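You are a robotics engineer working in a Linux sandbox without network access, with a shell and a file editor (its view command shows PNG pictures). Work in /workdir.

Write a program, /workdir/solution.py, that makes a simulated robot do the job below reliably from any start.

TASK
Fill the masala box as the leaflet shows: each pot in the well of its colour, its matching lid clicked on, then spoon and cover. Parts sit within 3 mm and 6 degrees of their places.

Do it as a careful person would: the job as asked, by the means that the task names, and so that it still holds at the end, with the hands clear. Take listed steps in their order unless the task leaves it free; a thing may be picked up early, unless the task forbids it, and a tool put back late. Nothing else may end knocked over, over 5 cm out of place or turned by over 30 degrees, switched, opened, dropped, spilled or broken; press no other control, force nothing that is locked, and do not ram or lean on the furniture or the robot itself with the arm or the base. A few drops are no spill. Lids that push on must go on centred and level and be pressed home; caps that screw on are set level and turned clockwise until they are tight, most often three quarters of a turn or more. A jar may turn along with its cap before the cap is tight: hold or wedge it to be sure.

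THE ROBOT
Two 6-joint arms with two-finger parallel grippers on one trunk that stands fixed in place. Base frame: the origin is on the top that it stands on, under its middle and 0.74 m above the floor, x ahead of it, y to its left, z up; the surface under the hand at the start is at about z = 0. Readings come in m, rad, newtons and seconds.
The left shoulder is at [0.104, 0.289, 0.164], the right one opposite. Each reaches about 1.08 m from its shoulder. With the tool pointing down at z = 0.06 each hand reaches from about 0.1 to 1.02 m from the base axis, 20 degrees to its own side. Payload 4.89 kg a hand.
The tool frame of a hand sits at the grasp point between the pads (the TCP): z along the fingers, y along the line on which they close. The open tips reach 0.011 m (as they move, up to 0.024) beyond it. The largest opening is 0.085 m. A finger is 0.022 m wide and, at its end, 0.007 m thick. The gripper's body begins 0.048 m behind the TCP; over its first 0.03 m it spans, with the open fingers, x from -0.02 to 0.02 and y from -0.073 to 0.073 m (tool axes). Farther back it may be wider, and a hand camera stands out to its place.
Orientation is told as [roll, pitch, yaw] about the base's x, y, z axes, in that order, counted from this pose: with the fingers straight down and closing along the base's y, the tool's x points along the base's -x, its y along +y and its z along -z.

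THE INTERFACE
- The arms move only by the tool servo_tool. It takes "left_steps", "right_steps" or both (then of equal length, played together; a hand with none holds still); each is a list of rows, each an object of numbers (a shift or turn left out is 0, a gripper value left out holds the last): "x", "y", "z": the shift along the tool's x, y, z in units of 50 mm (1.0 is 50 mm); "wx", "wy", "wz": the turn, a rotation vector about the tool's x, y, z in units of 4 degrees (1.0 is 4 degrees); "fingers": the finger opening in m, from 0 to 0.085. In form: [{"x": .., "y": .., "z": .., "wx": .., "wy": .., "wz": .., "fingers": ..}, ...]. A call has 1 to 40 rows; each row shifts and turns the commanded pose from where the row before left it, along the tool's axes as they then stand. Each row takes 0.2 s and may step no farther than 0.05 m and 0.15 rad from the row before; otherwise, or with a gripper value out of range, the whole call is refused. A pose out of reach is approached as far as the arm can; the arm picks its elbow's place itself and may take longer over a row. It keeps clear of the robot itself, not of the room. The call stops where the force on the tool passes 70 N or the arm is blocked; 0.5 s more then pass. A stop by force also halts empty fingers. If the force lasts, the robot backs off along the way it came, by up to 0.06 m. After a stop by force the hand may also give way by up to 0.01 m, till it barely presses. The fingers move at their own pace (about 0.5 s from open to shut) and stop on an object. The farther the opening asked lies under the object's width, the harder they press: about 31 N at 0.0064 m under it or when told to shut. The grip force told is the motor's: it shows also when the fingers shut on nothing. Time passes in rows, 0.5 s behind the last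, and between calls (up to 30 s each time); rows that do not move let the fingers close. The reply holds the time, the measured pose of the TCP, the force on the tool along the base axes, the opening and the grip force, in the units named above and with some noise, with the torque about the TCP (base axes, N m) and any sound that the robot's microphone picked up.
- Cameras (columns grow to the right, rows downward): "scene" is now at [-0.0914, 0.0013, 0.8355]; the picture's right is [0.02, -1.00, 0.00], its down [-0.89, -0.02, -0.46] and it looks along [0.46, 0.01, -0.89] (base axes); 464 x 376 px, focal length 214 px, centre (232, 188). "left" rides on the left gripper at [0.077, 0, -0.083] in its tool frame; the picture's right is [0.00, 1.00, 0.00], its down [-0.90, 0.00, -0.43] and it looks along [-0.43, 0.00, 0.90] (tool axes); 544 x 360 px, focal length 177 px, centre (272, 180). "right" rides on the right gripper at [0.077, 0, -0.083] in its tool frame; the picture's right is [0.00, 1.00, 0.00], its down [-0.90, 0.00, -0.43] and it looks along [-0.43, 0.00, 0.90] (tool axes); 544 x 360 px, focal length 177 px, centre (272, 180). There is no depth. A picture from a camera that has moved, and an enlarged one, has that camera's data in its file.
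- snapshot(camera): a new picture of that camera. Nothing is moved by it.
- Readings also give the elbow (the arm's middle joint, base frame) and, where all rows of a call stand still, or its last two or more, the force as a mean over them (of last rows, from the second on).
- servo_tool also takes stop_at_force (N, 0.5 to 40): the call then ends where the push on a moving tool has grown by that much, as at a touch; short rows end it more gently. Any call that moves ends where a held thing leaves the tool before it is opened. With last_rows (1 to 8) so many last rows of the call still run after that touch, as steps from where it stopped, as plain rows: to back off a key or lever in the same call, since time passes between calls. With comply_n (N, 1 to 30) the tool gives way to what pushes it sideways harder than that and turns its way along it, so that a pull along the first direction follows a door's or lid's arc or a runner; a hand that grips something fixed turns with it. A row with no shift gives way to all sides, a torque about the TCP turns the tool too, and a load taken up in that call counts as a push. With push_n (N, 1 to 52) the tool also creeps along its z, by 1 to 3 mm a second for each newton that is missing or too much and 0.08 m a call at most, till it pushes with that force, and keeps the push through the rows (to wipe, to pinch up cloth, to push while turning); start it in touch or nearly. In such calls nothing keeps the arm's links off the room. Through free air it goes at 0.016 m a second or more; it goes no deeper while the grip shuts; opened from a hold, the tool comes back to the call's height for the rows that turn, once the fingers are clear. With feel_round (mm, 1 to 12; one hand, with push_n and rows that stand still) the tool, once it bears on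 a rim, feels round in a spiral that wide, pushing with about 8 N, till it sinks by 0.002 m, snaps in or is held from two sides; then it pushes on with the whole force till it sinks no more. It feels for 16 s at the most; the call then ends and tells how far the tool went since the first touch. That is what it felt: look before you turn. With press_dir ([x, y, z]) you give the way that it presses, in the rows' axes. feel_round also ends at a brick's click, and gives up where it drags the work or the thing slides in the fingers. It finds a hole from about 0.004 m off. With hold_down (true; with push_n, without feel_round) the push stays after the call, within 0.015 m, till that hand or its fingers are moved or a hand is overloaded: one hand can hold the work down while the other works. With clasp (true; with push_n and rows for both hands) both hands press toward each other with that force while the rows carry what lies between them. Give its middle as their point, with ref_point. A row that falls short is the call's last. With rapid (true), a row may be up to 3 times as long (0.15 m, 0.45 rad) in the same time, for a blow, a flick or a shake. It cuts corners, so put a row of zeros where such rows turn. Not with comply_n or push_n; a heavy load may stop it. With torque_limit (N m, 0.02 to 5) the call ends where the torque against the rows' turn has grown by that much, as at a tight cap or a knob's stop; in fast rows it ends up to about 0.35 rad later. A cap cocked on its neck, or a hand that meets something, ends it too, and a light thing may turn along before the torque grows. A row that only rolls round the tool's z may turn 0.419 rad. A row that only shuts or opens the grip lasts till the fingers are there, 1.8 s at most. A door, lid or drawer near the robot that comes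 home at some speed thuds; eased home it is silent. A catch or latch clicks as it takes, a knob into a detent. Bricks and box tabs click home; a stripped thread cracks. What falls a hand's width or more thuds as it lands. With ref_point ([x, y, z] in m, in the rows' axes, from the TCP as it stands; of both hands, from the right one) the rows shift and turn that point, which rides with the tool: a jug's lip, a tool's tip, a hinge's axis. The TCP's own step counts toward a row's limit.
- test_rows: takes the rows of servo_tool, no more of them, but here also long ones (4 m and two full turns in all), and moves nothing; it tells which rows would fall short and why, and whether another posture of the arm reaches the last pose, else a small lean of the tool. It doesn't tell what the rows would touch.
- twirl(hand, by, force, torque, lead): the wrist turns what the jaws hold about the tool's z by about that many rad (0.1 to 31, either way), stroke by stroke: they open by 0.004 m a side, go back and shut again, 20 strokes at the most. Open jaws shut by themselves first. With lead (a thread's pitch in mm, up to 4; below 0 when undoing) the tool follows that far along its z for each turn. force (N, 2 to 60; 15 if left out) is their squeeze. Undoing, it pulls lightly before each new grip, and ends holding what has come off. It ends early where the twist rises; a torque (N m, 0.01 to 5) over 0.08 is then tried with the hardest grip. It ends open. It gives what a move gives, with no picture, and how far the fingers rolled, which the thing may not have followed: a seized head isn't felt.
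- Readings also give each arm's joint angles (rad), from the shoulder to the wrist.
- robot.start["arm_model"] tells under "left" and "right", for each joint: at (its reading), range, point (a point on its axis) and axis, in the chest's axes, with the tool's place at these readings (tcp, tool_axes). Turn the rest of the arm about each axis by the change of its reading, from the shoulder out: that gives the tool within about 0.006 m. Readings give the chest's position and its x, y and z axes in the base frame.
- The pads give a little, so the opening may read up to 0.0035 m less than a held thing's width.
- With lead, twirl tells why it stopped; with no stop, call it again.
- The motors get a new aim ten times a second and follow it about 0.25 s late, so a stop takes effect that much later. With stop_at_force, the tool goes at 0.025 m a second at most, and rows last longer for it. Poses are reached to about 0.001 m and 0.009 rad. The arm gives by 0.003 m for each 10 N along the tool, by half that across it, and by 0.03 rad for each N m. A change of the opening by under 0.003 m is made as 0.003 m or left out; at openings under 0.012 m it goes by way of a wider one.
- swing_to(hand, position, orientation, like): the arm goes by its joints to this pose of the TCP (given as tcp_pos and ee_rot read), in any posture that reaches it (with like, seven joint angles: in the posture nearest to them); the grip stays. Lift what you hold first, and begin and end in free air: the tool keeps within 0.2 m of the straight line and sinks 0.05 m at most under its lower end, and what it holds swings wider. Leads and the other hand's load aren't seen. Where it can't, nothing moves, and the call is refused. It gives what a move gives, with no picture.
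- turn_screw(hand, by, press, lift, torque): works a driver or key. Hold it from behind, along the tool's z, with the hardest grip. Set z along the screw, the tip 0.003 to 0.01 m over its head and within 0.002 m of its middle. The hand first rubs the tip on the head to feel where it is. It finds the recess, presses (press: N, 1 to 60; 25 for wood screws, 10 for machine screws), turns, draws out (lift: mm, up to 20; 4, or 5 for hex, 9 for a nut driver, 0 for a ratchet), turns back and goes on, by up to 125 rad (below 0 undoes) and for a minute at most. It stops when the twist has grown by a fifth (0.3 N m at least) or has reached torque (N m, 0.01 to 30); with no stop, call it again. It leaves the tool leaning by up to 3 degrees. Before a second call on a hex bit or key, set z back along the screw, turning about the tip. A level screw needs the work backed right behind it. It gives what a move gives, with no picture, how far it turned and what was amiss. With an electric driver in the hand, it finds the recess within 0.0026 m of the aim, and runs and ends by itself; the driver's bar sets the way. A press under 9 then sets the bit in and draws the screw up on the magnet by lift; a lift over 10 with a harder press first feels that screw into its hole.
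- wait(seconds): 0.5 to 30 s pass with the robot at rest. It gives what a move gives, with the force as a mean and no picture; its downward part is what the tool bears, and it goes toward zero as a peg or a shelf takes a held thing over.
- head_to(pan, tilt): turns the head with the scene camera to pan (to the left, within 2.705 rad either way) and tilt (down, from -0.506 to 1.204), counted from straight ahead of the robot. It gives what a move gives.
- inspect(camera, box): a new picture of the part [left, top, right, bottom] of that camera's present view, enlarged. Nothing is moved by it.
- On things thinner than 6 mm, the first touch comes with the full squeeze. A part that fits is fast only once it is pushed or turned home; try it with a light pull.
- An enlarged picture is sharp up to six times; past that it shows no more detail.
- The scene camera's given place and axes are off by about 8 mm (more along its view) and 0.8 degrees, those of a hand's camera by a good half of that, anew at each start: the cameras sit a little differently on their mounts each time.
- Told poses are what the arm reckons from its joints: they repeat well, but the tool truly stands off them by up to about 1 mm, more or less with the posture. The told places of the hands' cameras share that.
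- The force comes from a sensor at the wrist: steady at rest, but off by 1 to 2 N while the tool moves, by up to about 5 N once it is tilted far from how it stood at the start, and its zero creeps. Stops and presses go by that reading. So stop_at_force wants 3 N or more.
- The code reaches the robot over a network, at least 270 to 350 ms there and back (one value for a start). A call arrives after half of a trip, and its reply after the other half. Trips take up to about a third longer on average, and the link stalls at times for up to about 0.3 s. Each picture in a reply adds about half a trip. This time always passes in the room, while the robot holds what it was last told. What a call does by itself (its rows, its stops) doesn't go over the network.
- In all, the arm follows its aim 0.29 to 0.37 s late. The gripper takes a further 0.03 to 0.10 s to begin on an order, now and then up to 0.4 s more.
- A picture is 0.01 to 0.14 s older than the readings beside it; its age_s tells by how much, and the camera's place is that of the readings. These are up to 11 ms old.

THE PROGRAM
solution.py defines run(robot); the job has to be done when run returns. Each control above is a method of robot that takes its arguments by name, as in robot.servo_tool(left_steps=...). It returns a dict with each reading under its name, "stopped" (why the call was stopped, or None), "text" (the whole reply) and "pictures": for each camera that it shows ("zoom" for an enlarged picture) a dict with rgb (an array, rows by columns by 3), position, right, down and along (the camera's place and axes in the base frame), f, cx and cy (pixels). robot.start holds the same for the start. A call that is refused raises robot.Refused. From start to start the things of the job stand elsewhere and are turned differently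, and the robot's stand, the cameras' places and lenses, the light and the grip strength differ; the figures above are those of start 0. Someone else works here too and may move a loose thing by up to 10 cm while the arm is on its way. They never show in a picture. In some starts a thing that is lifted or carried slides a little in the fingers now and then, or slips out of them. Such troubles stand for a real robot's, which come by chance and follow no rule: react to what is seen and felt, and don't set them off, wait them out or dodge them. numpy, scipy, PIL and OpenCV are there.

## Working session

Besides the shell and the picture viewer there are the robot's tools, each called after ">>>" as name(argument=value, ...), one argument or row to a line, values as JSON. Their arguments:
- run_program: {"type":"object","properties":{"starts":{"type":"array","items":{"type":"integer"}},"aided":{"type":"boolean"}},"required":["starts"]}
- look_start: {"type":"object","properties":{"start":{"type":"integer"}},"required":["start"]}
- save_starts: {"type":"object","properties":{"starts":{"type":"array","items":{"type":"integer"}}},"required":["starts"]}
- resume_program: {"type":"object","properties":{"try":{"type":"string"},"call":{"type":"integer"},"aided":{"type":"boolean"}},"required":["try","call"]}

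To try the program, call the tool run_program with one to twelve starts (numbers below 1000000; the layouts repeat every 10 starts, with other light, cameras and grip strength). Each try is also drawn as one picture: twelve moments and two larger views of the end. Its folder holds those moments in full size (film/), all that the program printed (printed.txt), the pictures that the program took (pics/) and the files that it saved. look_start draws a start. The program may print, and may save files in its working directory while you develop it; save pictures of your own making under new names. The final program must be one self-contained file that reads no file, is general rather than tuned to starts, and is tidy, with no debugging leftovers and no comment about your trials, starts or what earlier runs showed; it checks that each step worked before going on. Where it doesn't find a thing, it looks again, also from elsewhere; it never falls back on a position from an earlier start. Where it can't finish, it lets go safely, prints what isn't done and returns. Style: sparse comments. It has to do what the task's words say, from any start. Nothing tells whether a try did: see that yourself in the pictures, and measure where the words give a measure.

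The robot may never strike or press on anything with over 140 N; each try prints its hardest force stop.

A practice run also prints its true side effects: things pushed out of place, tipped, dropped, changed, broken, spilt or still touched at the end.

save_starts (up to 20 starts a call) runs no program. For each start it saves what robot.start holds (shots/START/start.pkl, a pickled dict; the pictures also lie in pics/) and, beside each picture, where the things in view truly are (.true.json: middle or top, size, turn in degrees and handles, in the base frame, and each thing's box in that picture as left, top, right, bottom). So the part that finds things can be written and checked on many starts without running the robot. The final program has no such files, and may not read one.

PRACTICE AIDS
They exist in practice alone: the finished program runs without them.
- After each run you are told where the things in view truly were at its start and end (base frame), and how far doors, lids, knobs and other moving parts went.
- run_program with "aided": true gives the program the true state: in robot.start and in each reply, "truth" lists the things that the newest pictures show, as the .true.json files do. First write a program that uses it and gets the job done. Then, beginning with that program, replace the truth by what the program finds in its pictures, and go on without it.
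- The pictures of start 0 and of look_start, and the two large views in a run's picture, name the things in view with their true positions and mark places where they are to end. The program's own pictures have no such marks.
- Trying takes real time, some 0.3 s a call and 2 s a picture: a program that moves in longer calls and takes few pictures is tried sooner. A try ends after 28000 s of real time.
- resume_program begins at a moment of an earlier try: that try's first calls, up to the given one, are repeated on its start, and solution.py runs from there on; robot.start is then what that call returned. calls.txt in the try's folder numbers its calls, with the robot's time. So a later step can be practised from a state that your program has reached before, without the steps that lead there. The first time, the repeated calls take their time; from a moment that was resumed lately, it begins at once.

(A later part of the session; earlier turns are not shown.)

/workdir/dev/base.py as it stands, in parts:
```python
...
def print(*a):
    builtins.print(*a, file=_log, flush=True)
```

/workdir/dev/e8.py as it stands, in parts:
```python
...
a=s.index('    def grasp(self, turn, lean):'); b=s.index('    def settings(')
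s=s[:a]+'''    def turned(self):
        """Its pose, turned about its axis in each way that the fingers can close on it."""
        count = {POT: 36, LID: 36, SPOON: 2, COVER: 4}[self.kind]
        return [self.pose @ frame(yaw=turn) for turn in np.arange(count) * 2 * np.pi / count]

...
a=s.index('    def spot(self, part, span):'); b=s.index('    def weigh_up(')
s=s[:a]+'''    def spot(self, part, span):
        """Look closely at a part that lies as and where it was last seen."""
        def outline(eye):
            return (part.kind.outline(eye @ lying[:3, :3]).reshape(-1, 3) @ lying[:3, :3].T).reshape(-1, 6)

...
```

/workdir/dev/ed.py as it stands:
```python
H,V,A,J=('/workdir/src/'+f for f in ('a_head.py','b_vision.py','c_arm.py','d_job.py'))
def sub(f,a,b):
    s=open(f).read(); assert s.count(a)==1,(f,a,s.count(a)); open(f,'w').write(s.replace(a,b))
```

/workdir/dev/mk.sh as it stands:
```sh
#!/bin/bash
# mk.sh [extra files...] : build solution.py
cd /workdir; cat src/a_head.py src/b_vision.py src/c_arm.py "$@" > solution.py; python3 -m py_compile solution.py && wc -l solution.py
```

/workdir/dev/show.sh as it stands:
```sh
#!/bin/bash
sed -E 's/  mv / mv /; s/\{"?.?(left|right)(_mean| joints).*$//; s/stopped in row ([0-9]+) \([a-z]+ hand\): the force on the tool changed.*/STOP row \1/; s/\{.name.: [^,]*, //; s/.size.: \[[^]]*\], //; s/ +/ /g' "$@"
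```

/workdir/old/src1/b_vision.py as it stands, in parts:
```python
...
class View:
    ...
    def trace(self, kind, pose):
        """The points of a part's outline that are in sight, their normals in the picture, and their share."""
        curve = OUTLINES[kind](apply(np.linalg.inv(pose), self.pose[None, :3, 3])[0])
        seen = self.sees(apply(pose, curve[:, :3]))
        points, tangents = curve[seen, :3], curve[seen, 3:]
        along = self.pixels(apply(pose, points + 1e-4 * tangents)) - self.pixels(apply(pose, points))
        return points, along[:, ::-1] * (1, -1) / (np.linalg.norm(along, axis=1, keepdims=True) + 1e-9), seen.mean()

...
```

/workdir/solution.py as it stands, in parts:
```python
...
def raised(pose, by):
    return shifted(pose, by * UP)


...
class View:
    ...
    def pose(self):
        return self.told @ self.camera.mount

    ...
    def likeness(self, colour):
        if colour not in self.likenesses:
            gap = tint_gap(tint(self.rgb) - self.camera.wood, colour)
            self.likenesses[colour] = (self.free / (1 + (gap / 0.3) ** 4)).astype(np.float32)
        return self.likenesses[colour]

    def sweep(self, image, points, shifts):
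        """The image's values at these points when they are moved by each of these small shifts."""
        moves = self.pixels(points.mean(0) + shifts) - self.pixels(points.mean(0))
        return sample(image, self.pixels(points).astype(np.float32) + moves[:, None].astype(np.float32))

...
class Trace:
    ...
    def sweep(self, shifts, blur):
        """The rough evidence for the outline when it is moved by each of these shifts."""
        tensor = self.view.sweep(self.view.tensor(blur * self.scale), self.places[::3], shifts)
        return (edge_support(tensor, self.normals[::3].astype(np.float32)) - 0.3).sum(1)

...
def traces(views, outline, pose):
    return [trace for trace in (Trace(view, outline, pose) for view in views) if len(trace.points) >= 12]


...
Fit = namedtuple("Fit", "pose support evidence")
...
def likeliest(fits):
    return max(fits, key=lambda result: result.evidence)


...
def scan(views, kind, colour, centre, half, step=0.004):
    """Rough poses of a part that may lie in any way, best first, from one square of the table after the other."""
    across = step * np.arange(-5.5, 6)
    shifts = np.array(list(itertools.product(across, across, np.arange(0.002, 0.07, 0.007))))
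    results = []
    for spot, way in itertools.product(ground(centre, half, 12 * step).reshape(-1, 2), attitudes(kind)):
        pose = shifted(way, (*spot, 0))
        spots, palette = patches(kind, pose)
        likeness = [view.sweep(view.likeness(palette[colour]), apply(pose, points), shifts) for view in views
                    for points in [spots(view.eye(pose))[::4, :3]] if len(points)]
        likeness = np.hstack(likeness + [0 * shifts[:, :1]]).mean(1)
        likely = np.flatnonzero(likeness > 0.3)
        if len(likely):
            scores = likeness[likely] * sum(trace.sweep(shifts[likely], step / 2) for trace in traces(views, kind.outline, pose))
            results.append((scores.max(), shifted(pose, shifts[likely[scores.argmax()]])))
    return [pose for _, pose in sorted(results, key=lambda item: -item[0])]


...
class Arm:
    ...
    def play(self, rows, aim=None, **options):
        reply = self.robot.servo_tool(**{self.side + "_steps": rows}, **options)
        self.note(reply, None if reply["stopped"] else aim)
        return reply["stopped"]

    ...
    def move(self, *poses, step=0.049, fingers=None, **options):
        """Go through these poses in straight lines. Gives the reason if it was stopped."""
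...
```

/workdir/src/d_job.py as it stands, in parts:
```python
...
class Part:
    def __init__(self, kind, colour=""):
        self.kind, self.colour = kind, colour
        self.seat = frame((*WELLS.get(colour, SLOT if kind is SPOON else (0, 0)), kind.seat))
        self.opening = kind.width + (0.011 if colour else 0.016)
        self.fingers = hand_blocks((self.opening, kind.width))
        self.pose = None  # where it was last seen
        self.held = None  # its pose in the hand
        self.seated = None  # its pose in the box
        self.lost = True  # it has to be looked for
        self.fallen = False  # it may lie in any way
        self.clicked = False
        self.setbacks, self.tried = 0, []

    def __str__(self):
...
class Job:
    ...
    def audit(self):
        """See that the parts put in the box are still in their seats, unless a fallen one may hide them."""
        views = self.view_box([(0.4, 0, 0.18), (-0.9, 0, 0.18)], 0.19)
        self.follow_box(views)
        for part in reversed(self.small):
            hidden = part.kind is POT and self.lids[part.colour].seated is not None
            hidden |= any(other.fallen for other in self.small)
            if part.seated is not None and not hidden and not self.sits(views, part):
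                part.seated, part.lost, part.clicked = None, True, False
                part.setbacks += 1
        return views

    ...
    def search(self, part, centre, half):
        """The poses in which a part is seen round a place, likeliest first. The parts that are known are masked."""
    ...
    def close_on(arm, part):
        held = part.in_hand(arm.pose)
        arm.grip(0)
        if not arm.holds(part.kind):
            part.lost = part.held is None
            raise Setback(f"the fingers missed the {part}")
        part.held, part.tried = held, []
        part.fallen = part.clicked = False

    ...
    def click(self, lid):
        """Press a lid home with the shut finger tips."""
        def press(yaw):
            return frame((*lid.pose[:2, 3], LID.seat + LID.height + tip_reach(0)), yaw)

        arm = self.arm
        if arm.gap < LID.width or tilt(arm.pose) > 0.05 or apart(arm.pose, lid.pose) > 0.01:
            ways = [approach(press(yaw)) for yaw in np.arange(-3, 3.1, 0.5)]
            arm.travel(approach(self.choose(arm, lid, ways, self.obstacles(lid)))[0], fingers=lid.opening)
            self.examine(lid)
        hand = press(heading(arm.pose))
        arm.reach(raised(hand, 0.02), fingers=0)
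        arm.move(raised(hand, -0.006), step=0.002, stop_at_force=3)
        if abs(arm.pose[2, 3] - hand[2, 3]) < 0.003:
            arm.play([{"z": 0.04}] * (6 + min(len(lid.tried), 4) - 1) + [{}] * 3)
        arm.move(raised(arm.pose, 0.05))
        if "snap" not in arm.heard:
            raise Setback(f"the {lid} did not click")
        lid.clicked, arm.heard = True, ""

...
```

```bash
cd /workdir; awk -F'[][ ]' '$2>=524 && $2<=560' runs/022_start5/dev.txt | dev/show.sh | cut -c1-170 | tail -40
```

```text
[524 1063s] mv r 5 (340.7,-332.9,159.9) 0.00 0.17 -0.01 F [0.0, -0.8, -4.5] gap 0.03 32.0 
[525 1063s] chose 0s right (254.4,-38.2,109.2)y7.9 t9.7 room (14.5) r (453.2) rel -10
[526 1065s] mv r 4 (312.0,-236.4,172.6) -0.00 0.17 0.07 F [-0.1, -0.3, 1.2] gap 0.038 0.0 {'heard': 'thud'}
[527 1067s] mv r 1 (311.9,-236.3,172.4) 0.00 0.17 0.07 F [0.0, -0.7, 0.9] gap 0.0802 0.0 
[527 1067s] DROPPED cover at (311.8,-235.7,172.6)
[527 1067s] SETBACK dropped on purpose
[527 1067s] == attend cover
[528 1070s] mv r 9 (272.6,-38.7,199.6) 0.00 -0.00 0.00 F [0.6, -0.4, 0.5] gap 0.0851 0.0 
[529 1070s] fit 529 sunk (255.4,-36.7,20.0)y-82.3 t0.0 q0.26 n281 moved (1.9,1.8,0.0)
[530 1073s] mv r 10 (356.1,-286.6,233.7) 0.00 0.15 0.00 F [-0.1, -0.1, 0.4] gap 0.0851 0.0 
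[531 1073s] fit 531 cover (327.3,-290.1,0.0)y1.4 t0.0 q0.61 n290 moved (10.8,-4.3,0.0)
[531 1073s] fit 531 cover (327.2,-290.1,0.4)y1.4 t0.2 q0.61 n290 moved (-0.0,0.0,0.4)
[531 1073s] fit 531 cover (327.4,-290.3,0.8)y1.5 t0.4 q0.61 n290 moved (-1.1,-0.5,0.8)
[532 1073s] chose 0s right (327.5,-289.8,88.2)y1.5 t0.4 room (67.7) r (298.2) rel 0
[533 1082s] mv r 5 (328.0,-289.9,159.4) -0.00 -0.00 0.03 F [0.7, 0.2, 0.6] gap 0.0464 0.1 
[534 1082s] fit 534 (327.0,-290.3,0.7)y1.5 t0.0 q0.62 n238 moved (-0.4,0.1,-0.1)
[535 1086s] mv r 2 stop_at_force=5 (327.4,-289.7,110.0) -0.00 -0.00 0.03 F [0.6, 0.0, 0.5] gap 0.0464 0.2 
[536 1089s] mv r 8 stop_at_force=4 (328.0,-290.5,86.9) -0.00 -0.00 0.03 F [0.1, -0.3, 0.9] gap 0.0464 0.1 
[537 1089s] fit 537 (326.9,-290.3,0.2)y1.5 t0.0 q0.66 n188 moved (-0.1,-0.0,-0.6)
[538 1091s] mv r 1 (327.7,-290.5,87.0) -0.01 -0.00 0.03 F [-0.3, -0.9, 0.5] gap 0.03 31.7 
[539 1093s] mv r 5 (327.1,-289.9,159.4) -0.01 -0.00 0.03 F [-0.2, 0.3, -4.8] gap 0.03 32.2 
[540 1093s] chose 0s right (253.9,-38.7,107.2)y8.0 t0.3 room (13.7) r (426.7) rel 0
[541 1096s] mv r 10 (253.3,-39.1,169.3) 0.00 -0.00 0.14 F [0.7, -0.1, -4.4] gap 0.03 31.8 
[542 1096s] fit 542 cover (253.0,-37.9,82.3)y8.0 t0.4 q0.68 n172 moved (-0.1,0.7,-0.3)
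[542 1096s] track 542 cover (252.9,-37.5,82.3)y8.1 t0.2 q0.68 moved (-0.1,1.1,-0.3)
[542 1096s] held cover (0.0,1.1,-0.3,-0.0,0.0,3.0) true (254.0,-39.0,124.0) f81 y-82 t0
[542 1096s] fit 542 box (252.8,-38.8,0.0)y-82.3 t0.0 q0.60 n135 moved (-0.7,-0.3,0.0)
[542 1096s] track 542 box (252.9,-38.8,0.0)y-82.3 t0.0 q0.60 moved (-0.6,-0.3,0.0)
[543 1098s] mv r 1 (253.7,-40.3,169.8) 0.00 -0.00 0.13 F [0.5, 0.0, -4.0] gap 0.03 32.1 
[543 1098s] over cover (0.1,-0.1)
[544 1104s] mv r 22 stop_at_force=7 (253.8,-40.1,107.2) -0.00 -0.00 0.13 F [0.1, 0.8, -2.4] gap 0.03 31.2 STOP touch 
[544 1104s] down cover (0.3,-0.1,0.0,-6.5,-0.7,-0.3)
[545 1106s] mv r 1 (253.8,-40.2,107.3) 0.01 -0.01 0.13 F [-0.1, -0.2, 0.2] gap 0.046 0.0 
[546 1107s] mv r 3 (253.7,-40.6,179.2) 0.01 -0.01 0.13 F [0.2, 0.0, -0.4] gap 0.046 0.0 
[547 1107s] fit 547 box (253.1,-37.6,0.0)y-82.5 t0.0 q0.56 n70 moved (0.2,1.2,0.0)
[547 1107s] track 547 box (253.2,-38.0,0.0)y-82.6 t0.0 q0.57 moved (0.3,0.8,0.0)
[547 1107s] fit 547 sunk (253.2,-39.3,20.0)y-82.4 t0.0 q0.63 n238 moved (-0.0,-1.3,0.0)
[547 1107s] SEATED cover (1.3,-0.2,0.0) y0.3 true (254.0,-40.0,62.0) f20 y-82 t0
[548 1112s] mv r 16 (390.3,-159.8,628.7) 0.01 0.00 0.35 F [0.2, 0.0, -0.1] gap 0.046 0.1 
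```

```bash
cd /workdir; python3 - <<'E'
import re,glob,numpy as np
T=[];P=[];early=0;n=0
for f in sorted(glob.glob('runs/01[67]_*/dev.txt')+glob.glob('runs/02[12]_*/dev.txt')):
    L=open(f).read().split('\n')
    for i,l in enumerate(L):
        if 'stop_at_force=3 ' in l:
            z=float(re.search(r'\(([^)]*)\)',l).group(1).split(',')[2])
            m=L[i+1]; F=eval(re.search(r'F (\[[^]]*\])',m).group(1)); z2=float(re.search(r'\(([^)]*)\)',m).group(1).split(',')[2])
            T.append((z,z2,F[2],'snap' in m))
T=np.array(T); print(len(T))
for k in (1,0):
    S=T[T[:,3]==k]; print('snap at press' if k else 'no snap at press',len(S)); print(np.percentile(S[:,:3],[0,5,50,95,100],axis=0).round(1))
E
grep -h "snap" runs/022_*/dev.txt | sed -E 's/.*mv . ([0-9]+ [a-z_]*).*/\1/' | sort | uniq -c
```

```text
128
snap at press 117
[[ 93.9  92.    0.9]
 [ 94.   92.2  23.1]
 [ 94.5  92.7  26.2]
 [ 95.4  93.6  32. ]
 [ 95.7 144.   33.7]]
no snap at press 11
[[ 94.   93.5   0.2]
 [ 94.   93.6   0.2]
 [ 94.4  94.6  26. ]
 [ 95.3 143.8  34.3]
 [ 95.4 144.   35.4]]
      2 1 
     19 10 
     16 9 
```

```bash
cd /workdir; mkdir -p old/src5 && cp src/*.py old/src5/; cd dev; python3 - <<'E'
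from ed import *
sub(V,"""    return max(fits, key=lambda result: result.evidence)""","""    return max(fits, key=lambda result: result.evidence, default=Fit(None, 0, 0))""")
sub(V,"""            scores = likeness[likely] * sum(trace.sweep(shifts[likely], step / 2) for trace in traces(views, kind.outline, pose))
""","""            edges = sum(trace.sweep(shifts[likely], step / 2) for trace in traces(views, kind.outline, pose))
            scores = likeness[likely] * edges
""")
sub(J,"""        self.setbacks, self.tried = 0, []
""","""        self.setbacks, self.presses, self.tried = 0, 0, []
""")
sub(J,"""                part.seated, part.lost, part.clicked = None, True, False
""","""                part.seated, part.lost = None, True
""")
sub(J,"""        part.held, part.tried = held, []
""","""        part.held, part.presses, part.tried = held, 0, []
""")
sub(J,"""        \"\"\"Press a lid home with the shut finger tips.\"\"\"""","""        \"\"\"Press a lid home with the shut finger tips. One that is home already bears them without a click.\"\"\"""")
sub(J,"""        if abs(arm.pose[2, 3] - hand[2, 3]) < 0.003:
            arm.play([{"z": 0.04}] * (6 + min(len(lid.tried), 4) - 1) + [{}] * 3)
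        arm.move(raised(arm.pose, 0.05))
        if "snap" not in arm.heard:
""","""        proud = abs(arm.pose[2, 3] - hand[2, 3])
        if proud < 0.003:
            arm.play([{"z": 0.04}] * 6 + [{}] * 3)
            if "snap" not in arm.heard:
                arm.play([{"z": 0.04}] * 3 + [{}] * 3)
                lid.presses += proud < 0.002
        arm.move(raised(arm.pose, 0.05))
        if "snap" not in arm.heard and lid.presses < 2:
""")
E
cd ..; dev/mk.sh src/d_job.py; awk 'length>120{print FILENAME":"FNR": "length}' src/*.py; python3 - <<'E'
import ast,re,collections
s=open('/workdir/solution.py').read(); t=ast.parse(s)
names=collections.Counter(re.findall(r'[A-Za-z_]\w*',s))
defs=[n.name for n in ast.walk(t) if isinstance(n,(ast.FunctionDef,ast.ClassDef))]+[n.id for n in ast.walk(t) if isinstance(n,ast.Name) and isinstance(n.ctx,ast.Store)]+[n.attr for n in ast.walk(t) if isinstance(n,ast.Attribute) and isinstance(n.ctx,ast.Store)]
print('once:',sorted({d for d in defs if names[d]<2}))
for f in ast.walk(t):
    if isinstance(f,ast.FunctionDef):
        st={n.id for n in ast.walk(f) if isinstance(n,ast.Name) and isinstance(n.ctx,ast.Store)}|{a.arg for a in f.args.args}
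        ld={n.id for n in ast.walk(f) if isinstance(n,ast.Name) and isinstance(n.ctx,ast.Load)}
        if st-ld-{'_','self'}: print(f.name,st-ld-{'_','self'})
E
```

```text
1499 solution.py
once: ['__str__']
cover_outline {'eye'}
tray_outline {'eye'}
```

>>> run_program(
  starts=[100,101,102,103,104,105,106,107,108,109],
  aided=false,
)

```text
start 100: the program ran to its end; ended at 713 s after 361 calls; force stops 0; side effects: none; picture: runs/023_start100/film.png
truly, at the start (base frame, m): masala box base middle [0.331, -0.008, 0.022], turned -178.0 degrees; turmeric pot middle [0.459, 0.329, 0.027], turned -90.0 degrees; chilli pot middle [0.388, 0.407, 0.027], turned -90.0 degrees; fenugreek pot middle [0.459, 0.173, 0.027], turned -90.0 degrees; cumin pot middle [0.388, 0.251, 0.027], turned -90.0 degrees; mustard pot middle [0.459, 0.407, 0.027], turned -90.0 degrees; salt pot middle [0.388, 0.329, 0.027], turned -90.0 degrees; rock salt pot middle [0.459, 0.251, 0.027], turned -90.0 degrees; wooden spice spoon middle [0.282, 0.407, 0.011], turned 0.0 degrees; masala box cover middle [0.354, -0.297, 0.042], turned -90.0 degrees; yellow spice lid middle [0.247, 0.251, 0.01], turned 90.0 degrees; red spice lid middle [0.318, 0.173, 0.01], turned 90.0 degrees; green spice lid middle [0.388, 0.173, 0.01], turned 90.0 degrees; black spice lid middle [0.318, 0.251, 0.01], turned 90.0 degrees; white spice lid middle [0.249, 0.163, 0.01], turned -84.0 degrees; pink spice lid middle [0.284, 0.337, 0.01], turned -117.0 degrees
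truly, at the end (base frame, m): masala box base middle [0.331, -0.008, 0.022], turned -178.0 degrees; turmeric pot middle [0.399, -0.077, 0.043], turned -89.0 degrees; chilli pot middle [0.333, -0.078, 0.043], turned -89.0 degrees; fenugreek pot middle [0.267, -0.08, 0.043], turned -89.0 degrees; cumin pot middle [0.398, -0.011, 0.043], turned -118.0 degrees; mustard pot middle [0.332, -0.013, 0.043], turned -133.0 degrees; salt pot middle [0.266, -0.014, 0.043], turned -133.0 degrees; rock salt pot middle [0.396, 0.056, 0.043], turned -119.0 degrees; wooden spice spoon middle [0.294, 0.057, 0.045], turned -178.0 degrees; masala box cover middle [0.331, -0.007, 0.062], turned -88.0 degrees; yellow spice lid middle [0.399, -0.077, 0.063], turned 12.0 degrees; red spice lid middle [0.333, -0.078, 0.063], turned 40.0 degrees; green spice lid middle [0.267, -0.08, 0.063], turned 41.0 degrees; brown spice lid middle [0.398, -0.011, 0.063], turned 89.0 degrees; black spice lid middle [0.332, -0.013, 0.063], turned 47.0 degrees; white spice lid middle [0.266, -0.014, 0.063], turned 172.0 degrees
The box is filled and covered.

start 101: the program ran to its end; ended at 682 s after 361 calls; force stops 0; side effects: none; picture: runs/023_start101/film.png
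truly, at the start (base frame, m): masala box base middle [0.208, -0.109, 0.022], turned 96.0 degrees; turmeric pot middle [0.409, 0.279, 0.027], turned -90.0 degrees; chilli pot middle [0.338, 0.357, 0.027], turned -90.0 degrees; fenugreek pot middle [0.409, 0.123, 0.027], turned -90.0 degrees; cumin pot middle [0.338, 0.201, 0.027], turned -90.0 degrees; mustard pot middle [0.425, 0.366, 0.027], turned -42.0 degrees; salt pot middle [0.338, 0.279, 0.027], turned -90.0 degrees; rock salt pot middle [0.409, 0.201, 0.027], turned -90.0 degrees; wooden spice spoon middle [0.251, 0.352, 0.011], turned -1.0 degrees; masala box cover middle [0.34, -0.457, 0.042], turned 96.0 degrees; yellow spice lid middle [0.197, 0.201, 0.01], turned 90.0 degrees; red spice lid middle [0.268, 0.123, 0.01], turned 90.0 degrees; green spice lid middle [0.338, 0.123, 0.01], turned 90.0 degrees; brown spice lid middle [0.074, 0.272, 0.006], turned -175.0 degrees; black spice lid middle [0.268, 0.201, 0.01], turned 90.0 degrees; white spice lid middle [0.197, 0.123, 0.01], turned 90.0 degrees
truly, at the end (base frame, m): masala box base middle [0.208, -0.109, 0.022], turned 96.0 degrees; turmeric pot middle [0.146, -0.183, 0.043], turned -99.0 degrees; chilli pot middle [0.139, -0.117, 0.043], turned -129.0 degrees; fenugreek pot middle [0.132, -0.052, 0.043], turned -129.0 degrees; cumin pot middle [0.212, -0.176, 0.043], turned -99.0 degrees; mustard pot middle [0.203, -0.109, 0.043], turned -72.0 degrees; salt pot middle [0.198, -0.045, 0.043], turned -129.0 degrees; rock salt pot middle [0.277, -0.17, 0.043], turned -99.0 degrees; wooden spice spoon middle [0.27, -0.067, 0.045], turned 96.0 degrees; masala box cover middle [0.208, -0.109, 0.062], turned 96.0 degrees; yellow spice lid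 middle [0.146, -0.183, 0.063], turned 47.0 degrees; red spice lid middle [0.139, -0.117, 0.063], turned 0.0 degrees; green spice lid middle [0.132, -0.052, 0.063], turned -45.0 degrees; brown spice lid middle [0.212, -0.176, 0.063], turned -99.0 degrees; black spice lid middle [0.203, -0.109, 0.063], turned 50.0 degrees; white spice lid middle [0.198, -0.045, 0.063], turned 13.0 degrees
The box is filled and covered.

start 102: the program ran to its end; ended at 716 s after 385 calls; force stops 0; side effects: none; picture: runs/023_start102/film.png
truly, at the start (base frame, m): masala box base middle [0.27, -0.085, 0.022], turned -70.0 degrees; turmeric pot middle [0.409, 0.279, 0.027], turned -90.0 degrees; chilli pot middle [0.338, 0.357, 0.027], turned -90.0 degrees; fenugreek pot middle [0.409, 0.123, 0.027], turned -90.0 degrees; cumin pot middle [0.338, 0.201, 0.027], turned -90.0 degrees; mustard pot middle [0.424, 0.356, 0.027], turned 8.0 degrees; salt pot middle [0.338, 0.279, 0.027], turned -90.0 degrees; rock salt pot middle [0.42, 0.189, 0.027], turned 17.0 degrees; wooden spice spoon middle [0.232, 0.357, 0.011], turned 0.0 degrees; masala box cover middle [0.305, -0.428, 0.042], turned 99.0 degrees; yellow spice lid middle [0.197, 0.201, 0.01], turned 90.0 degrees; red spice lid middle [0.268, 0.123, 0.01], turned 90.0 degrees; green spice lid middle [0.338, 0.123, 0.01], turned 90.0 degrees; brown spice lid middle [0.047, 0.261, 0.006], turned -85.0 degrees; black spice lid middle [0.268, 0.201, 0.01], turned 90.0 degrees; white spice lid middle [0.197, 0.123, 0.01], turned 90.0 degrees
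truly, at the end (base frame, m): masala box base middle [0.27, -0.085, 0.022], turned -70.0 degrees; turmeric pot middle [0.313, 0.0, 0.043], turned -99.0 degrees; chilli pot middle [0.336, -0.06, 0.043], turned -115.0 degrees; fenugreek pot middle [0.36, -0.123, 0.043], turned -134.0 degrees; cumin pot middle [0.252, -0.022, 0.043], turned -93.0 degrees; mustard pot middle [0.274, -0.084, 0.043], turned -21.0 degrees; salt pot middle [0.298, -0.146, 0.043], turned -114.0 degrees; rock salt pot middle [0.19, -0.045, 0.043], turned 7.0 degrees; wooden spice spoon middle [0.22, -0.14, 0.045], turned -70.0 degrees; masala box cover middle [0.269, -0.085, 0.062], turned 110.0 degrees; yellow spice lid middle [0.313, 0.0, 0.063], turned 156.0 degrees; red spice lid middle [0.336, -0.06, 0.063], turned 15.0 degrees; green spice lid middle [0.36, -0.123, 0.063], turned 116.0 degrees; brown spice lid middle [0.252, -0.022, 0.063], turned -67.0 degrees; black spice lid middle [0.274, -0.084, 0.063], turned 65.0 degrees; white spice lid middle [0.298, -0.146, 0.063], turned 26.0 degrees
The box is filled and covered.

start 103: the program ran to its end; ended at 693 s after 360 calls; force stops 0; side effects: none; picture: runs/023_start103/film.png
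truly, at the start (base frame, m): masala box base middle [0.291, 0.089, 0.022], turned -86.0 degrees; turmeric pot middle [0.45, 0.435, 0.027], turned -89.0 degrees; chilli pot middle [0.378, 0.512, 0.027], turned -89.0 degrees; fenugreek pot middle [0.454, 0.279, 0.027], turned -89.0 degrees; cumin pot middle [0.382, 0.356, 0.027], turned -89.0 degrees; mustard pot middle [0.449, 0.513, 0.027], turned -89.0 degrees; salt pot middle [0.38, 0.434, 0.027], turned -89.0 degrees; rock salt pot middle [0.452, 0.357, 0.027], turned -89.0 degrees; wooden spice spoon middle [0.272, 0.509, 0.011], turned 1.0 degrees; masala box cover middle [0.276, -0.201, 0.042], turned -78.0 degrees; yellow spice lid middle [0.24, 0.353, 0.01], turned 91.0 degrees; red spice lid middle [0.313, 0.276, 0.01], turned 91.0 degrees; green spice lid middle [0.383, 0.278, 0.01], turned 91.0 degrees; brown spice lid middle [0.165, 0.514, 0.006], turned -151.0 degrees; black spice lid middle [0.311, 0.354, 0.01], turned 91.0 degrees; white spice lid middle [0.242, 0.275, 0.01], turned 91.0 degrees
truly, at the end (base frame, m): masala box base middle [0.291, 0.089, 0.022], turned -86.0 degrees; turmeric pot middle [0.358, 0.159, 0.043], turned -79.0 degrees; chilli pot middle [0.362, 0.094, 0.043], turned -130.0 degrees; fenugreek pot middle [0.366, 0.028, 0.043], turned -130.0 degrees; cumin pot middle [0.292, 0.155, 0.043], turned -85.0 degrees; mustard pot middle [0.296, 0.089, 0.043], turned -130.0 degrees; salt pot middle [0.3, 0.023, 0.043], turned -126.0 degrees; rock salt pot middle [0.226, 0.151, 0.043], turned -85.0 degrees; wooden spice spoon middle [0.227, 0.051, 0.045], turned -86.0 degrees; masala box cover middle [0.292, 0.09, 0.062], turned -87.0 degrees; yellow spice lid middle [0.358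, 0.159, 0.063], turned 82.0 degrees; red spice lid middle [0.362, 0.094, 0.063], turned -15.0 degrees; green spice lid middle [0.366, 0.028, 0.063], turned 100.0 degrees; brown spice lid middle [0.292, 0.155, 0.063], turned -152.0 degrees; black spice lid middle [0.296, 0.089, 0.063], turned 140.0 degrees; white spice lid middle [0.3, 0.023, 0.063], turned 165.0 degrees
The box is filled and covered.

start 104: the program ran to its end; ended at 824 s after 395 calls; force stops 0; side effects: none; picture: runs/023_start104/film.png
truly, at the start (base frame, m): masala box base middle [0.329, 0.083, 0.022], turned -85.0 degrees; turmeric pot middle [0.462, 0.448, 0.027], turned -118.0 degrees; chilli pot middle [0.37, 0.511, 0.027], turned -87.0 degrees; fenugreek pot middle [0.455, 0.282, 0.027], turned -87.0 degrees; cumin pot middle [0.38, 0.356, 0.027], turned -87.0 degrees; mustard pot middle [0.441, 0.516, 0.027], turned -87.0 degrees; salt pot middle [0.375, 0.433, 0.027], turned -87.0 degrees; rock salt pot middle [0.45, 0.36, 0.027], turned -87.0 degrees; wooden spice spoon middle [0.264, 0.505, 0.011], turned 3.0 degrees; masala box cover middle [0.233, -0.219, 0.042], turned 95.0 degrees; yellow spice lid middle [0.239, 0.347, 0.01], turned 93.0 degrees; red spice lid middle [0.314, 0.273, 0.01], turned 93.0 degrees; green spice lid middle [0.385, 0.278, 0.01], turned 93.0 degrees; brown spice lid middle [0.234, 0.425, 0.01], turned 93.0 degrees; black spice lid middle [0.309, 0.351, 0.01], turned 93.0 degrees; white spice lid middle [0.243, 0.269, 0.01], turned 93.0 degrees
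truly, at the end (base frame, m): masala box base middle [0.329, 0.083, 0.022], turned -85.0 degrees; turmeric pot middle [0.394, 0.153, 0.043], turned -116.0 degrees; chilli pot middle [0.4, 0.088, 0.043], turned -126.0 degrees; fenugreek pot middle [0.405, 0.022, 0.043], turned -127.0 degrees; cumin pot middle [0.329, 0.148, 0.043], turned -77.0 degrees; mustard pot middle [0.333, 0.082, 0.043], turned -119.0 degrees; salt pot middle [0.339, 0.017, 0.043], turned -127.0 degrees; rock salt pot middle [0.263, 0.145, 0.043], turned -73.0 degrees; wooden spice spoon middle [0.267, 0.043, 0.045], turned -85.0 degrees; masala box cover middle [0.33, 0.083, 0.062], turned 95.0 degrees; yellow spice lid middle [0.394, 0.153, 0.063], turned 23.0 degrees; red spice lid middle [0.4, 0.088, 0.064], turned 104.0 degrees; green spice lid middle [0.405, 0.022, 0.063], turned -151.0 degrees; brown spice lid middle [0.329, 0.148, 0.063], turned 53.0 degrees; black spice lid middle [0.333, 0.082, 0.063], turned 158.0 degrees; white spice lid middle [0.339, 0.017, 0.063], turned 93.0 degrees
The box is filled and covered.

start 105: the program ran to its end; ended at 841 s after 414 calls; force stops 0; side effects: none; picture: runs/023_start105/film.png
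truly, at the start (base frame, m): masala box base middle [0.253, -0.039, 0.022], turned -82.0 degrees; turmeric pot middle [0.409, 0.329, 0.027], turned -90.0 degrees; chilli pot middle [0.338, 0.394, 0.027], turned -177.0 degrees; fenugreek pot middle [0.426, 0.181, 0.027], turned 81.0 degrees; cumin pot middle [0.338, 0.251, 0.027], turned -90.0 degrees; mustard pot middle [0.409, 0.407, 0.027], turned -90.0 degrees; salt pot middle [0.338, 0.329, 0.027], turned -90.0 degrees; rock salt pot middle [0.409, 0.251, 0.027], turned -90.0 degrees; wooden spice spoon middle [0.232, 0.407, 0.011], turned 0.0 degrees; masala box cover middle [0.317, -0.338, 0.042], turned -91.0 degrees; yellow spice lid middle [0.197, 0.251, 0.01], turned 90.0 degrees; red spice lid middle [0.268, 0.173, 0.01], turned 90.0 degrees; green spice lid middle [0.338, 0.173, 0.01], turned 90.0 degrees; brown spice lid middle [0.114, 0.275, 0.006], turned 35.0 degrees; black spice lid middle [0.268, 0.251, 0.01], turned 90.0 degrees; white spice lid middle [0.197, 0.173, 0.01], turned 90.0 degrees
truly, at the end (base frame, m): masala box base middle [0.252, -0.039, 0.022], turned -83.0 degrees; turmeric pot middle [0.314, 0.035, 0.043], turned -98.0 degrees; chilli pot middle [0.321, -0.03, 0.043], turned 113.0 degrees; fenugreek pot middle [0.329, -0.096, 0.043], turned 52.0 degrees; cumin pot middle [0.249, 0.026, 0.043], turned -97.0 degrees; mustard pot middle [0.256, -0.04, 0.043], turned -116.0 degrees; salt pot middle [0.265, -0.105, 0.043], turned -125.0 degrees; rock salt pot middle [0.183, 0.018, 0.043], turned -92.0 degrees; wooden spice spoon middle [0.191, -0.082, 0.045], turned -83.0 degrees; masala box cover middle [0.252, -0.039, 0.062], turned -83.0 degrees; yellow spice lid middle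 [0.314, 0.035, 0.063], turned 102.0 degrees; red spice lid middle [0.321, -0.03, 0.063], turned 94.0 degrees; green spice lid middle [0.329, -0.096, 0.063], turned 16.0 degrees; brown spice lid middle [0.249, 0.026, 0.063], turned 23.0 degrees; black spice lid middle [0.256, -0.04, 0.063], turned 126.0 degrees; white spice lid middle [0.265, -0.105, 0.064], turned 28.0 degrees
The box is filled and covered.

start 106: the program ran to its end; ended at 712 s after 361 calls; force stops 0; side effects: none; picture: runs/023_start106/film.png
truly, at the start (base frame, m): masala box base middle [0.204, -0.022, 0.022], turned 86.0 degrees; turmeric pot middle [0.459, 0.329, 0.027], turned -90.0 degrees; chilli pot middle [0.388, 0.407, 0.027], turned -90.0 degrees; fenugreek pot middle [0.459, 0.173, 0.027], turned -90.0 degrees; cumin pot middle [0.388, 0.251, 0.027], turned -90.0 degrees; mustard pot middle [0.477, 0.4, 0.027], turned -123.0 degrees; salt pot middle [0.388, 0.329, 0.027], turned -90.0 degrees; rock salt pot middle [0.459, 0.251, 0.027], turned -90.0 degrees; wooden spice spoon middle [0.299, 0.413, 0.011], turned 167.0 degrees; masala box cover middle [0.338, -0.384, 0.042], turned 0.0 degrees; yellow spice lid middle [0.247, 0.251, 0.01], turned 90.0 degrees; red spice lid middle [0.318, 0.173, 0.01], turned 90.0 degrees; green spice lid middle [0.388, 0.173, 0.01], turned 90.0 degrees; black spice lid middle [0.318, 0.251, 0.01], turned 90.0 degrees; white spice lid middle [0.247, 0.173, 0.01], turned 90.0 degrees; pink spice lid middle [0.318, 0.329, 0.01], turned 90.0 degrees
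truly, at the end (base frame, m): masala box base middle [0.204, -0.022, 0.022], turned 86.0 degrees; turmeric pot middle [0.13, -0.083, 0.043], turned -94.0 degrees; chilli pot middle [0.135, -0.018, 0.043], turned -139.0 degrees; fenugreek pot middle [0.14, 0.048, 0.043], turned -139.0 degrees; cumin pot middle [0.196, -0.089, 0.043], turned -92.0 degrees; mustard pot middle [0.2, -0.021, 0.043], turned -173.0 degrees; salt pot middle [0.206, 0.043, 0.043], turned -130.0 degrees; rock salt pot middle [0.262, -0.093, 0.043], turned -94.0 degrees; wooden spice spoon middle [0.273, 0.008, 0.045], turned 86.0 degrees; masala box cover middle [0.204, -0.022, 0.062], turned -4.0 degrees; yellow spice lid middle [0.13, -0.083, 0.063], turned 86.0 degrees; red spice lid middle [0.135, -0.018, 0.063], turned 81.0 degrees; green spice lid middle [0.14, 0.048, 0.063], turned -9.0 degrees; brown spice lid middle [0.196, -0.089, 0.063], turned 8.0 degrees; black spice lid middle [0.2, -0.021, 0.063], turned 41.0 degrees; white spice lid middle [0.206, 0.043, 0.063], turned -11.0 degrees
The box is filled and covered.

start 107: the program ran to its end; ended at 722 s after 381 calls; force stops 0; side effects: none; picture: runs/023_start107/film.png
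truly, at the start (base frame, m): masala box base middle [0.323, -0.065, 0.022], turned -90.0 degrees; turmeric pot middle [0.459, 0.279, 0.027], turned -90.0 degrees; chilli pot middle [0.388, 0.357, 0.027], turned -90.0 degrees; fenugreek pot middle [0.459, 0.123, 0.027], turned -90.0 degrees; cumin pot middle [0.388, 0.201, 0.027], turned -90.0 degrees; mustard pot middle [0.459, 0.357, 0.027], turned -90.0 degrees; salt pot middle [0.388, 0.279, 0.027], turned -90.0 degrees; rock salt pot middle [0.459, 0.201, 0.027], turned -90.0 degrees; wooden spice spoon middle [0.282, 0.357, 0.011], turned 0.0 degrees; masala box cover middle [0.338, -0.389, 0.042], turned 46.0 degrees; yellow spice lid middle [0.247, 0.201, 0.01], turned 90.0 degrees; red spice lid middle [0.318, 0.123, 0.01], turned 90.0 degrees; green spice lid middle [0.388, 0.123, 0.01], turned 90.0 degrees; black spice lid middle [0.318, 0.201, 0.01], turned 90.0 degrees; white spice lid middle [0.247, 0.123, 0.01], turned 90.0 degrees; pink spice lid middle [0.318, 0.279, 0.01], turned 90.0 degrees
truly, at the end (base frame, m): masala box base middle [0.323, -0.065, 0.022], turned -90.0 degrees; turmeric pot middle [0.394, 0.002, 0.043], turned -90.0 degrees; chilli pot middle [0.394, -0.065, 0.043], turned -135.0 degrees; fenugreek pot middle [0.394, -0.132, 0.043], turned -135.0 degrees; cumin pot middle [0.328, 0.0, 0.043], turned -90.0 degrees; mustard pot middle [0.327, -0.066, 0.043], turned -135.0 degrees; salt pot middle [0.328, -0.132, 0.043], turned -135.0 degrees; rock salt pot middle [0.262, 0.001, 0.043], turned -90.0 degrees; wooden spice spoon middle [0.257, -0.099, 0.045], turned -90.0 degrees; masala box cover middle [0.323, -0.065, 0.062], turned 90.0 degrees; yellow spice lid middle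 [0.394, 0.002, 0.063], turned 121.0 degrees; red spice lid middle [0.394, -0.065, 0.063], turned 95.0 degrees; green spice lid middle [0.394, -0.132, 0.063], turned 95.0 degrees; brown spice lid middle [0.328, 0.0, 0.063], turned 120.0 degrees; black spice lid middle [0.327, -0.066, 0.063], turned 45.0 degrees; white spice lid middle [0.328, -0.132, 0.063], turned 85.0 degrees
The box is filled and covered.

start 108: the program ran to its end; ended at 733 s after 362 calls; force stops 0; side effects: none; picture: runs/023_start108/film.png
truly, at the start (base frame, m): masala box base middle [0.286, -0.031, 0.022], turned 98.0 degrees; turmeric pot middle [0.459, 0.329, 0.027], turned -90.0 degrees; chilli pot middle [0.388, 0.419, 0.027], turned 114.0 degrees; fenugreek pot middle [0.459, 0.173, 0.027], turned -90.0 degrees; cumin pot middle [0.388, 0.251, 0.027], turned -90.0 degrees; mustard pot middle [0.459, 0.407, 0.027], turned -90.0 degrees; salt pot middle [0.388, 0.329, 0.027], turned -90.0 degrees; rock salt pot middle [0.459, 0.251, 0.027], turned -90.0 degrees; wooden spice spoon middle [0.282, 0.407, 0.011], turned 0.0 degrees; masala box cover middle [0.38, -0.386, 0.042], turned -93.0 degrees; yellow spice lid middle [0.247, 0.251, 0.01], turned 90.0 degrees; red spice lid middle [0.318, 0.173, 0.01], turned 90.0 degrees; green spice lid middle [0.388, 0.173, 0.01], turned 90.0 degrees; brown spice lid middle [0.138, 0.275, 0.006], turned -146.0 degrees; black spice lid middle [0.318, 0.251, 0.01], turned 90.0 degrees; white spice lid middle [0.247, 0.173, 0.01], turned 90.0 degrees
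truly, at the end (base frame, m): masala box base middle [0.287, -0.032, 0.022], turned 98.0 degrees; turmeric pot middle [0.228, -0.108, 0.043], turned -97.0 degrees; chilli pot middle [0.217, -0.042, 0.043], turned 78.0 degrees; fenugreek pot middle [0.209, 0.023, 0.043], turned -116.0 degrees; cumin pot middle [0.293, -0.098, 0.043], turned -89.0 degrees; mustard pot middle [0.284, -0.033, 0.043], turned -112.0 degrees; salt pot middle [0.274, 0.033, 0.043], turned -106.0 degrees; rock salt pot middle [0.359, -0.089, 0.043], turned -97.0 degrees; wooden spice spoon middle [0.347, 0.012, 0.045], turned 98.0 degrees; masala box cover middle [0.287, -0.031, 0.062], turned -82.0 degrees; yellow spice lid middle [0.228, -0.108, 0.064], turned 39.0 degrees; red spice lid middle [0.217, -0.042, 0.063], turned 3.0 degrees; green spice lid middle [0.209, 0.023, 0.063], turned 4.0 degrees; brown spice lid middle [0.293, -0.098, 0.063], turned -153.0 degrees; black spice lid middle [0.284, -0.033, 0.064], turned 53.0 degrees; white spice lid middle [0.274, 0.033, 0.063], turned 122.0 degrees
The box is filled and covered.

start 109: the program ran to its end; ended at 870 s after 450 calls; force stops 0; side effects: none; picture: runs/023_start109/film.png
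truly, at the start (base frame, m): masala box base middle [0.316, 0.072, 0.022], turned -87.0 degrees; turmeric pot middle [0.459, 0.429, 0.027], turned -90.0 degrees; chilli pot middle [0.388, 0.507, 0.027], turned -90.0 degrees; fenugreek pot middle [0.459, 0.273, 0.027], turned -90.0 degrees; cumin pot middle [0.388, 0.351, 0.027], turned -90.0 degrees; mustard pot middle [0.462, 0.517, 0.027], turned 107.0 degrees; salt pot middle [0.388, 0.429, 0.027], turned -90.0 degrees; rock salt pot middle [0.459, 0.351, 0.027], turned -90.0 degrees; wooden spice spoon middle [0.282, 0.507, 0.011], turned 0.0 degrees; masala box cover middle [0.256, -0.23, 0.042], turned -175.0 degrees; yellow spice lid middle [0.247, 0.351, 0.01], turned 90.0 degrees; red spice lid middle [0.318, 0.273, 0.01], turned 90.0 degrees; green spice lid middle [0.388, 0.273, 0.01], turned 90.0 degrees; brown spice lid middle [0.247, 0.429, 0.01], turned 90.0 degrees; black spice lid middle [0.318, 0.351, 0.01], turned 90.0 degrees; white spice lid middle [0.247, 0.273, 0.01], turned 90.0 degrees
truly, at the end (base frame, m): masala box base middle [0.316, 0.072, 0.022], turned -87.0 degrees; turmeric pot middle [0.383, 0.142, 0.043], turned -76.0 degrees; chilli pot middle [0.387, 0.076, 0.043], turned -101.0 degrees; fenugreek pot middle [0.39, 0.009, 0.043], turned -131.0 degrees; cumin pot middle [0.317, 0.138, 0.043], turned -76.0 degrees; mustard pot middle [0.321, 0.071, 0.043], turned 75.0 degrees; salt pot middle [0.325, 0.005, 0.043], turned -134.0 degrees; rock salt pot middle [0.251, 0.134, 0.043], turned -87.0 degrees; wooden spice spoon middle [0.253, 0.032, 0.045], turned -87.0 degrees; masala box cover middle [0.315, 0.071, 0.062], turned -176.0 degrees; yellow spice lid middle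 [0.383, 0.142, 0.063], turned 125.0 degrees; red spice lid middle [0.387, 0.076, 0.063], turned -1.0 degrees; green spice lid middle [0.39, 0.009, 0.063], turned -171.0 degrees; brown spice lid middle [0.317, 0.139, 0.064], turned 122.0 degrees; black spice lid middle [0.321, 0.071, 0.063], turned 47.0 degrees; white spice lid middle [0.325, 0.005, 0.063], turned 88.0 degrees
The box is filled and covered.
```

```bash
cd /workdir; cp solution.py old/solution_023.py; ls runs/023_start100 runs/023_start100/film; head -c 1200 runs/023_start100/calls.txt; echo; tail -n 4 runs/023_start100/calls.txt | cut -c1-300
```

```text
runs/023_start100:
calls.txt
film
film.png
pics
printed.txt
solution.py

runs/023_start100/film:
00_0s.png
01_26s.png
02_66s.png
03_92s.png
04_119s.png
05_176s.png
06_220s.png
07_307s.png
08_381s.png
09_471s.png
10_645s.png
11_713s.png
1 4.3 s servo_tool
2 6.9 s servo_tool
3 7.3 s snapshot
4 12.3 s servo_tool
5 12.7 s inspect
6 14.9 s servo_tool
7 15.2 s inspect
8 18.9 s servo_tool
9 19.2 s inspect
10 23.1 s servo_tool
11 23.5 s inspect
12 25.7 s servo_tool
13 26.1 s inspect
14 32.1 s servo_tool
15 35.7 s servo_tool
16 36.2 s snapshot
17 41.2 s servo_tool
18 41.6 s inspect
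19 43.9 s servo_tool
20 44.3 s inspect
21 47.7 s servo_tool
22 48.1 s inspect
23 51.5 s servo_tool
24 52.0 s inspect
25 54.2 s servo_tool
26 54.6 s inspect
27 60.3 s servo_tool
28 60.7 s inspect
29 64.7 s servo_tool
30 65.1 s inspect
31 65.8 s test_rows
32 68.7 s servo_tool
33 69.0 s inspect
34 69.6 s test_rows
35 72.4 s servo_tool
36 72.8 s inspect
37 73.3 s test_rows
38 76.5 s servo_tool
39 76.9 s inspect
40 77.4 s test_rows
41 79.8 s servo_tool
42 80.2 s inspect
43 80.8 s test_rows
44 83.7 s servo_tool
45 84.0 s inspect
46 92.3 s test_rows
47 94.7 s servo_tool
48 95.1 s inspect
49 98.5 s servo_tool
50 101.1 s servo_tool
51 101.5 s inspect
52 103.8 s servo_tool
53 105.8 s servo_tool
54 106.2 s test_rows
55 110.1 s servo_tool
56 110.5 s inspect
57 112.3 s servo_tool
58 113.6 s servo_tool
59 119.2 s servo_tool
60 120.6 s servo_tool
61 122.4 s s
358 706.7 s servo_tool
359 708.4 s servo_tool
360 708.8 s inspect
361 713.2 s servo_tool
```

```bash
cd /workdir; cat > dev/chk.py <<'E'
# stdin rows: start  box(x y yaw)  7 pots (x y)  spoon(x y yaw)  cover(x y yaw), mm/deg
import sys,numpy as np
W=np.array([(-66,70),(0,70),(66,70),(-66,4),(0,4),(66,4),(-66,-62)])
for l in sys.stdin:
    v=np.array(l.split(),float)
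    if not len(v): continue
    b=v[1:3]; a=np.radians(v[3]); R=np.array([[np.cos(a),-np.sin(a)],[np.sin(a),np.cos(a)]])
    p=(v[4:18].reshape(7,2)-b)@R-W; s=(v[18:20]-b)@R-(35,-66); c=(v[21:23]-b)@R
    print(int(v[0]),'pots max %.1f'%np.hypot(*p.T).max(),'spoon',s.round(1),(v[20]-v[3]+180)%360-180,'cover',c.round(1),(v[23]-v[3]+45)%90-45)
E
python3 dev/chk.py <<'E'
100 331 -8 -178 399 -77 333 -78 267 -80 398 -11 332 -13 266 -14 396 56 294 57 -178 331 -7 -88
101 208 -109 96 146 -183 139 -117 132 -52 212 -176 203 -109 198 -45 277 -170 270 -67 96 208 -109 96
102 270 -85 -70 313 0 336 -60 360 -123 252 -22 274 -84 298 -146 190 -45 220 -140 -70 269 -85 110
103 291 89 -86 358 159 362 94 366 28 292 155 296 89 300 23 226 151 227 51 -86 292 90 -87
104 329 83 -85 394 153 400 88 405 22 329 148 333 82 339 17 263 145 267 43 -85 330 83 95
105 252 -39 -83 314 35 321 -30 329 -96 249 26 256 -40 265 -105 183 18 191 -82 -83 252 -39 -83
106 204 -22 86 130 -83 135 -18 140 48 196 -89 200 -21 206 43 262 -93 273 8 86 204 -22 -4
107 323 -65 -90 394 2 394 -65 394 -132 328 0 327 -66 328 -132 262 1 257 -99 -90 323 -65 90
108 287 -32 98 228 -108 217 -42 209 23 293 -98 284 -33 274 33 359 -89 347 12 98 287 -31 -82
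109 316 72 -87 383 142 387 76 390 9 317 138 321 71 325 5 251 134 253 32 -87 315 71 -176
E
cat > dev/ends.py <<'E'
import sys,glob,cv2,numpy as np
ims=[]
for d in sorted(glob.glob(f'/workdir/runs/{sys.argv[1]}_start*')):
    P=sorted(glob.glob(d+'/pics/*_zoom.png'),key=lambda p:int(p.split('/')[-1].split('_')[0]))
    im=cv2.resize(cv2.imread(P[int(sys.argv[2]) if len(sys.argv)>2 else -1]),(408,270)); cv2.putText(im,d.split('start')[1],(5,20),0,0.7,(0,255,255),2); ims.append(im)
while len(ims)%4: ims.append(ims[0]*0)
cv2.imwrite('/workdir/v/a.png',np.vstack([np.hstack(ims[i:i+4]) for i in range(0,len(ims),4)]))
E
python3 dev/ends.py 023 -6
```

```text
100 pots max 1.6 spoon [-0.3 -0.3] 0.0 cover [-0. -1.] 0.0
101 pots max 1.9 spoon [ 0.3 -0.1] 0.0 cover [0. 0.] 0.0
102 pots max 1.7 spoon [-0.4  0.2] 0.0 cover [-0.3 -0.9] 0.0
103 pots max 1.9 spoon [-1.6 -0.5] 0.0 cover [-0.9  1.1] -1.0
104 pots max 2.2 spoon [-0.6  0.7] 0.0 cover [0.1 1. ] 0.0
105 pots max 1.5 spoon [0.2 0.2] 0.0 cover [0. 0.] 0.0
106 pots max 1.8 spoon [-0.3 -0.7] 0.0 cover [0. 0.] 0.0
107 pots max 1.4 spoon [-1.  0.] 0.0 cover [0. 0.] 0.0
108 pots max 1.4 spoon [0.2 0.5] 0.0 cover [ 1.  -0.1] 0.0
109 pots max 2.0 spoon [1.6 1. ] 0.0 cover [ 0.9 -1.1] 1.0
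```

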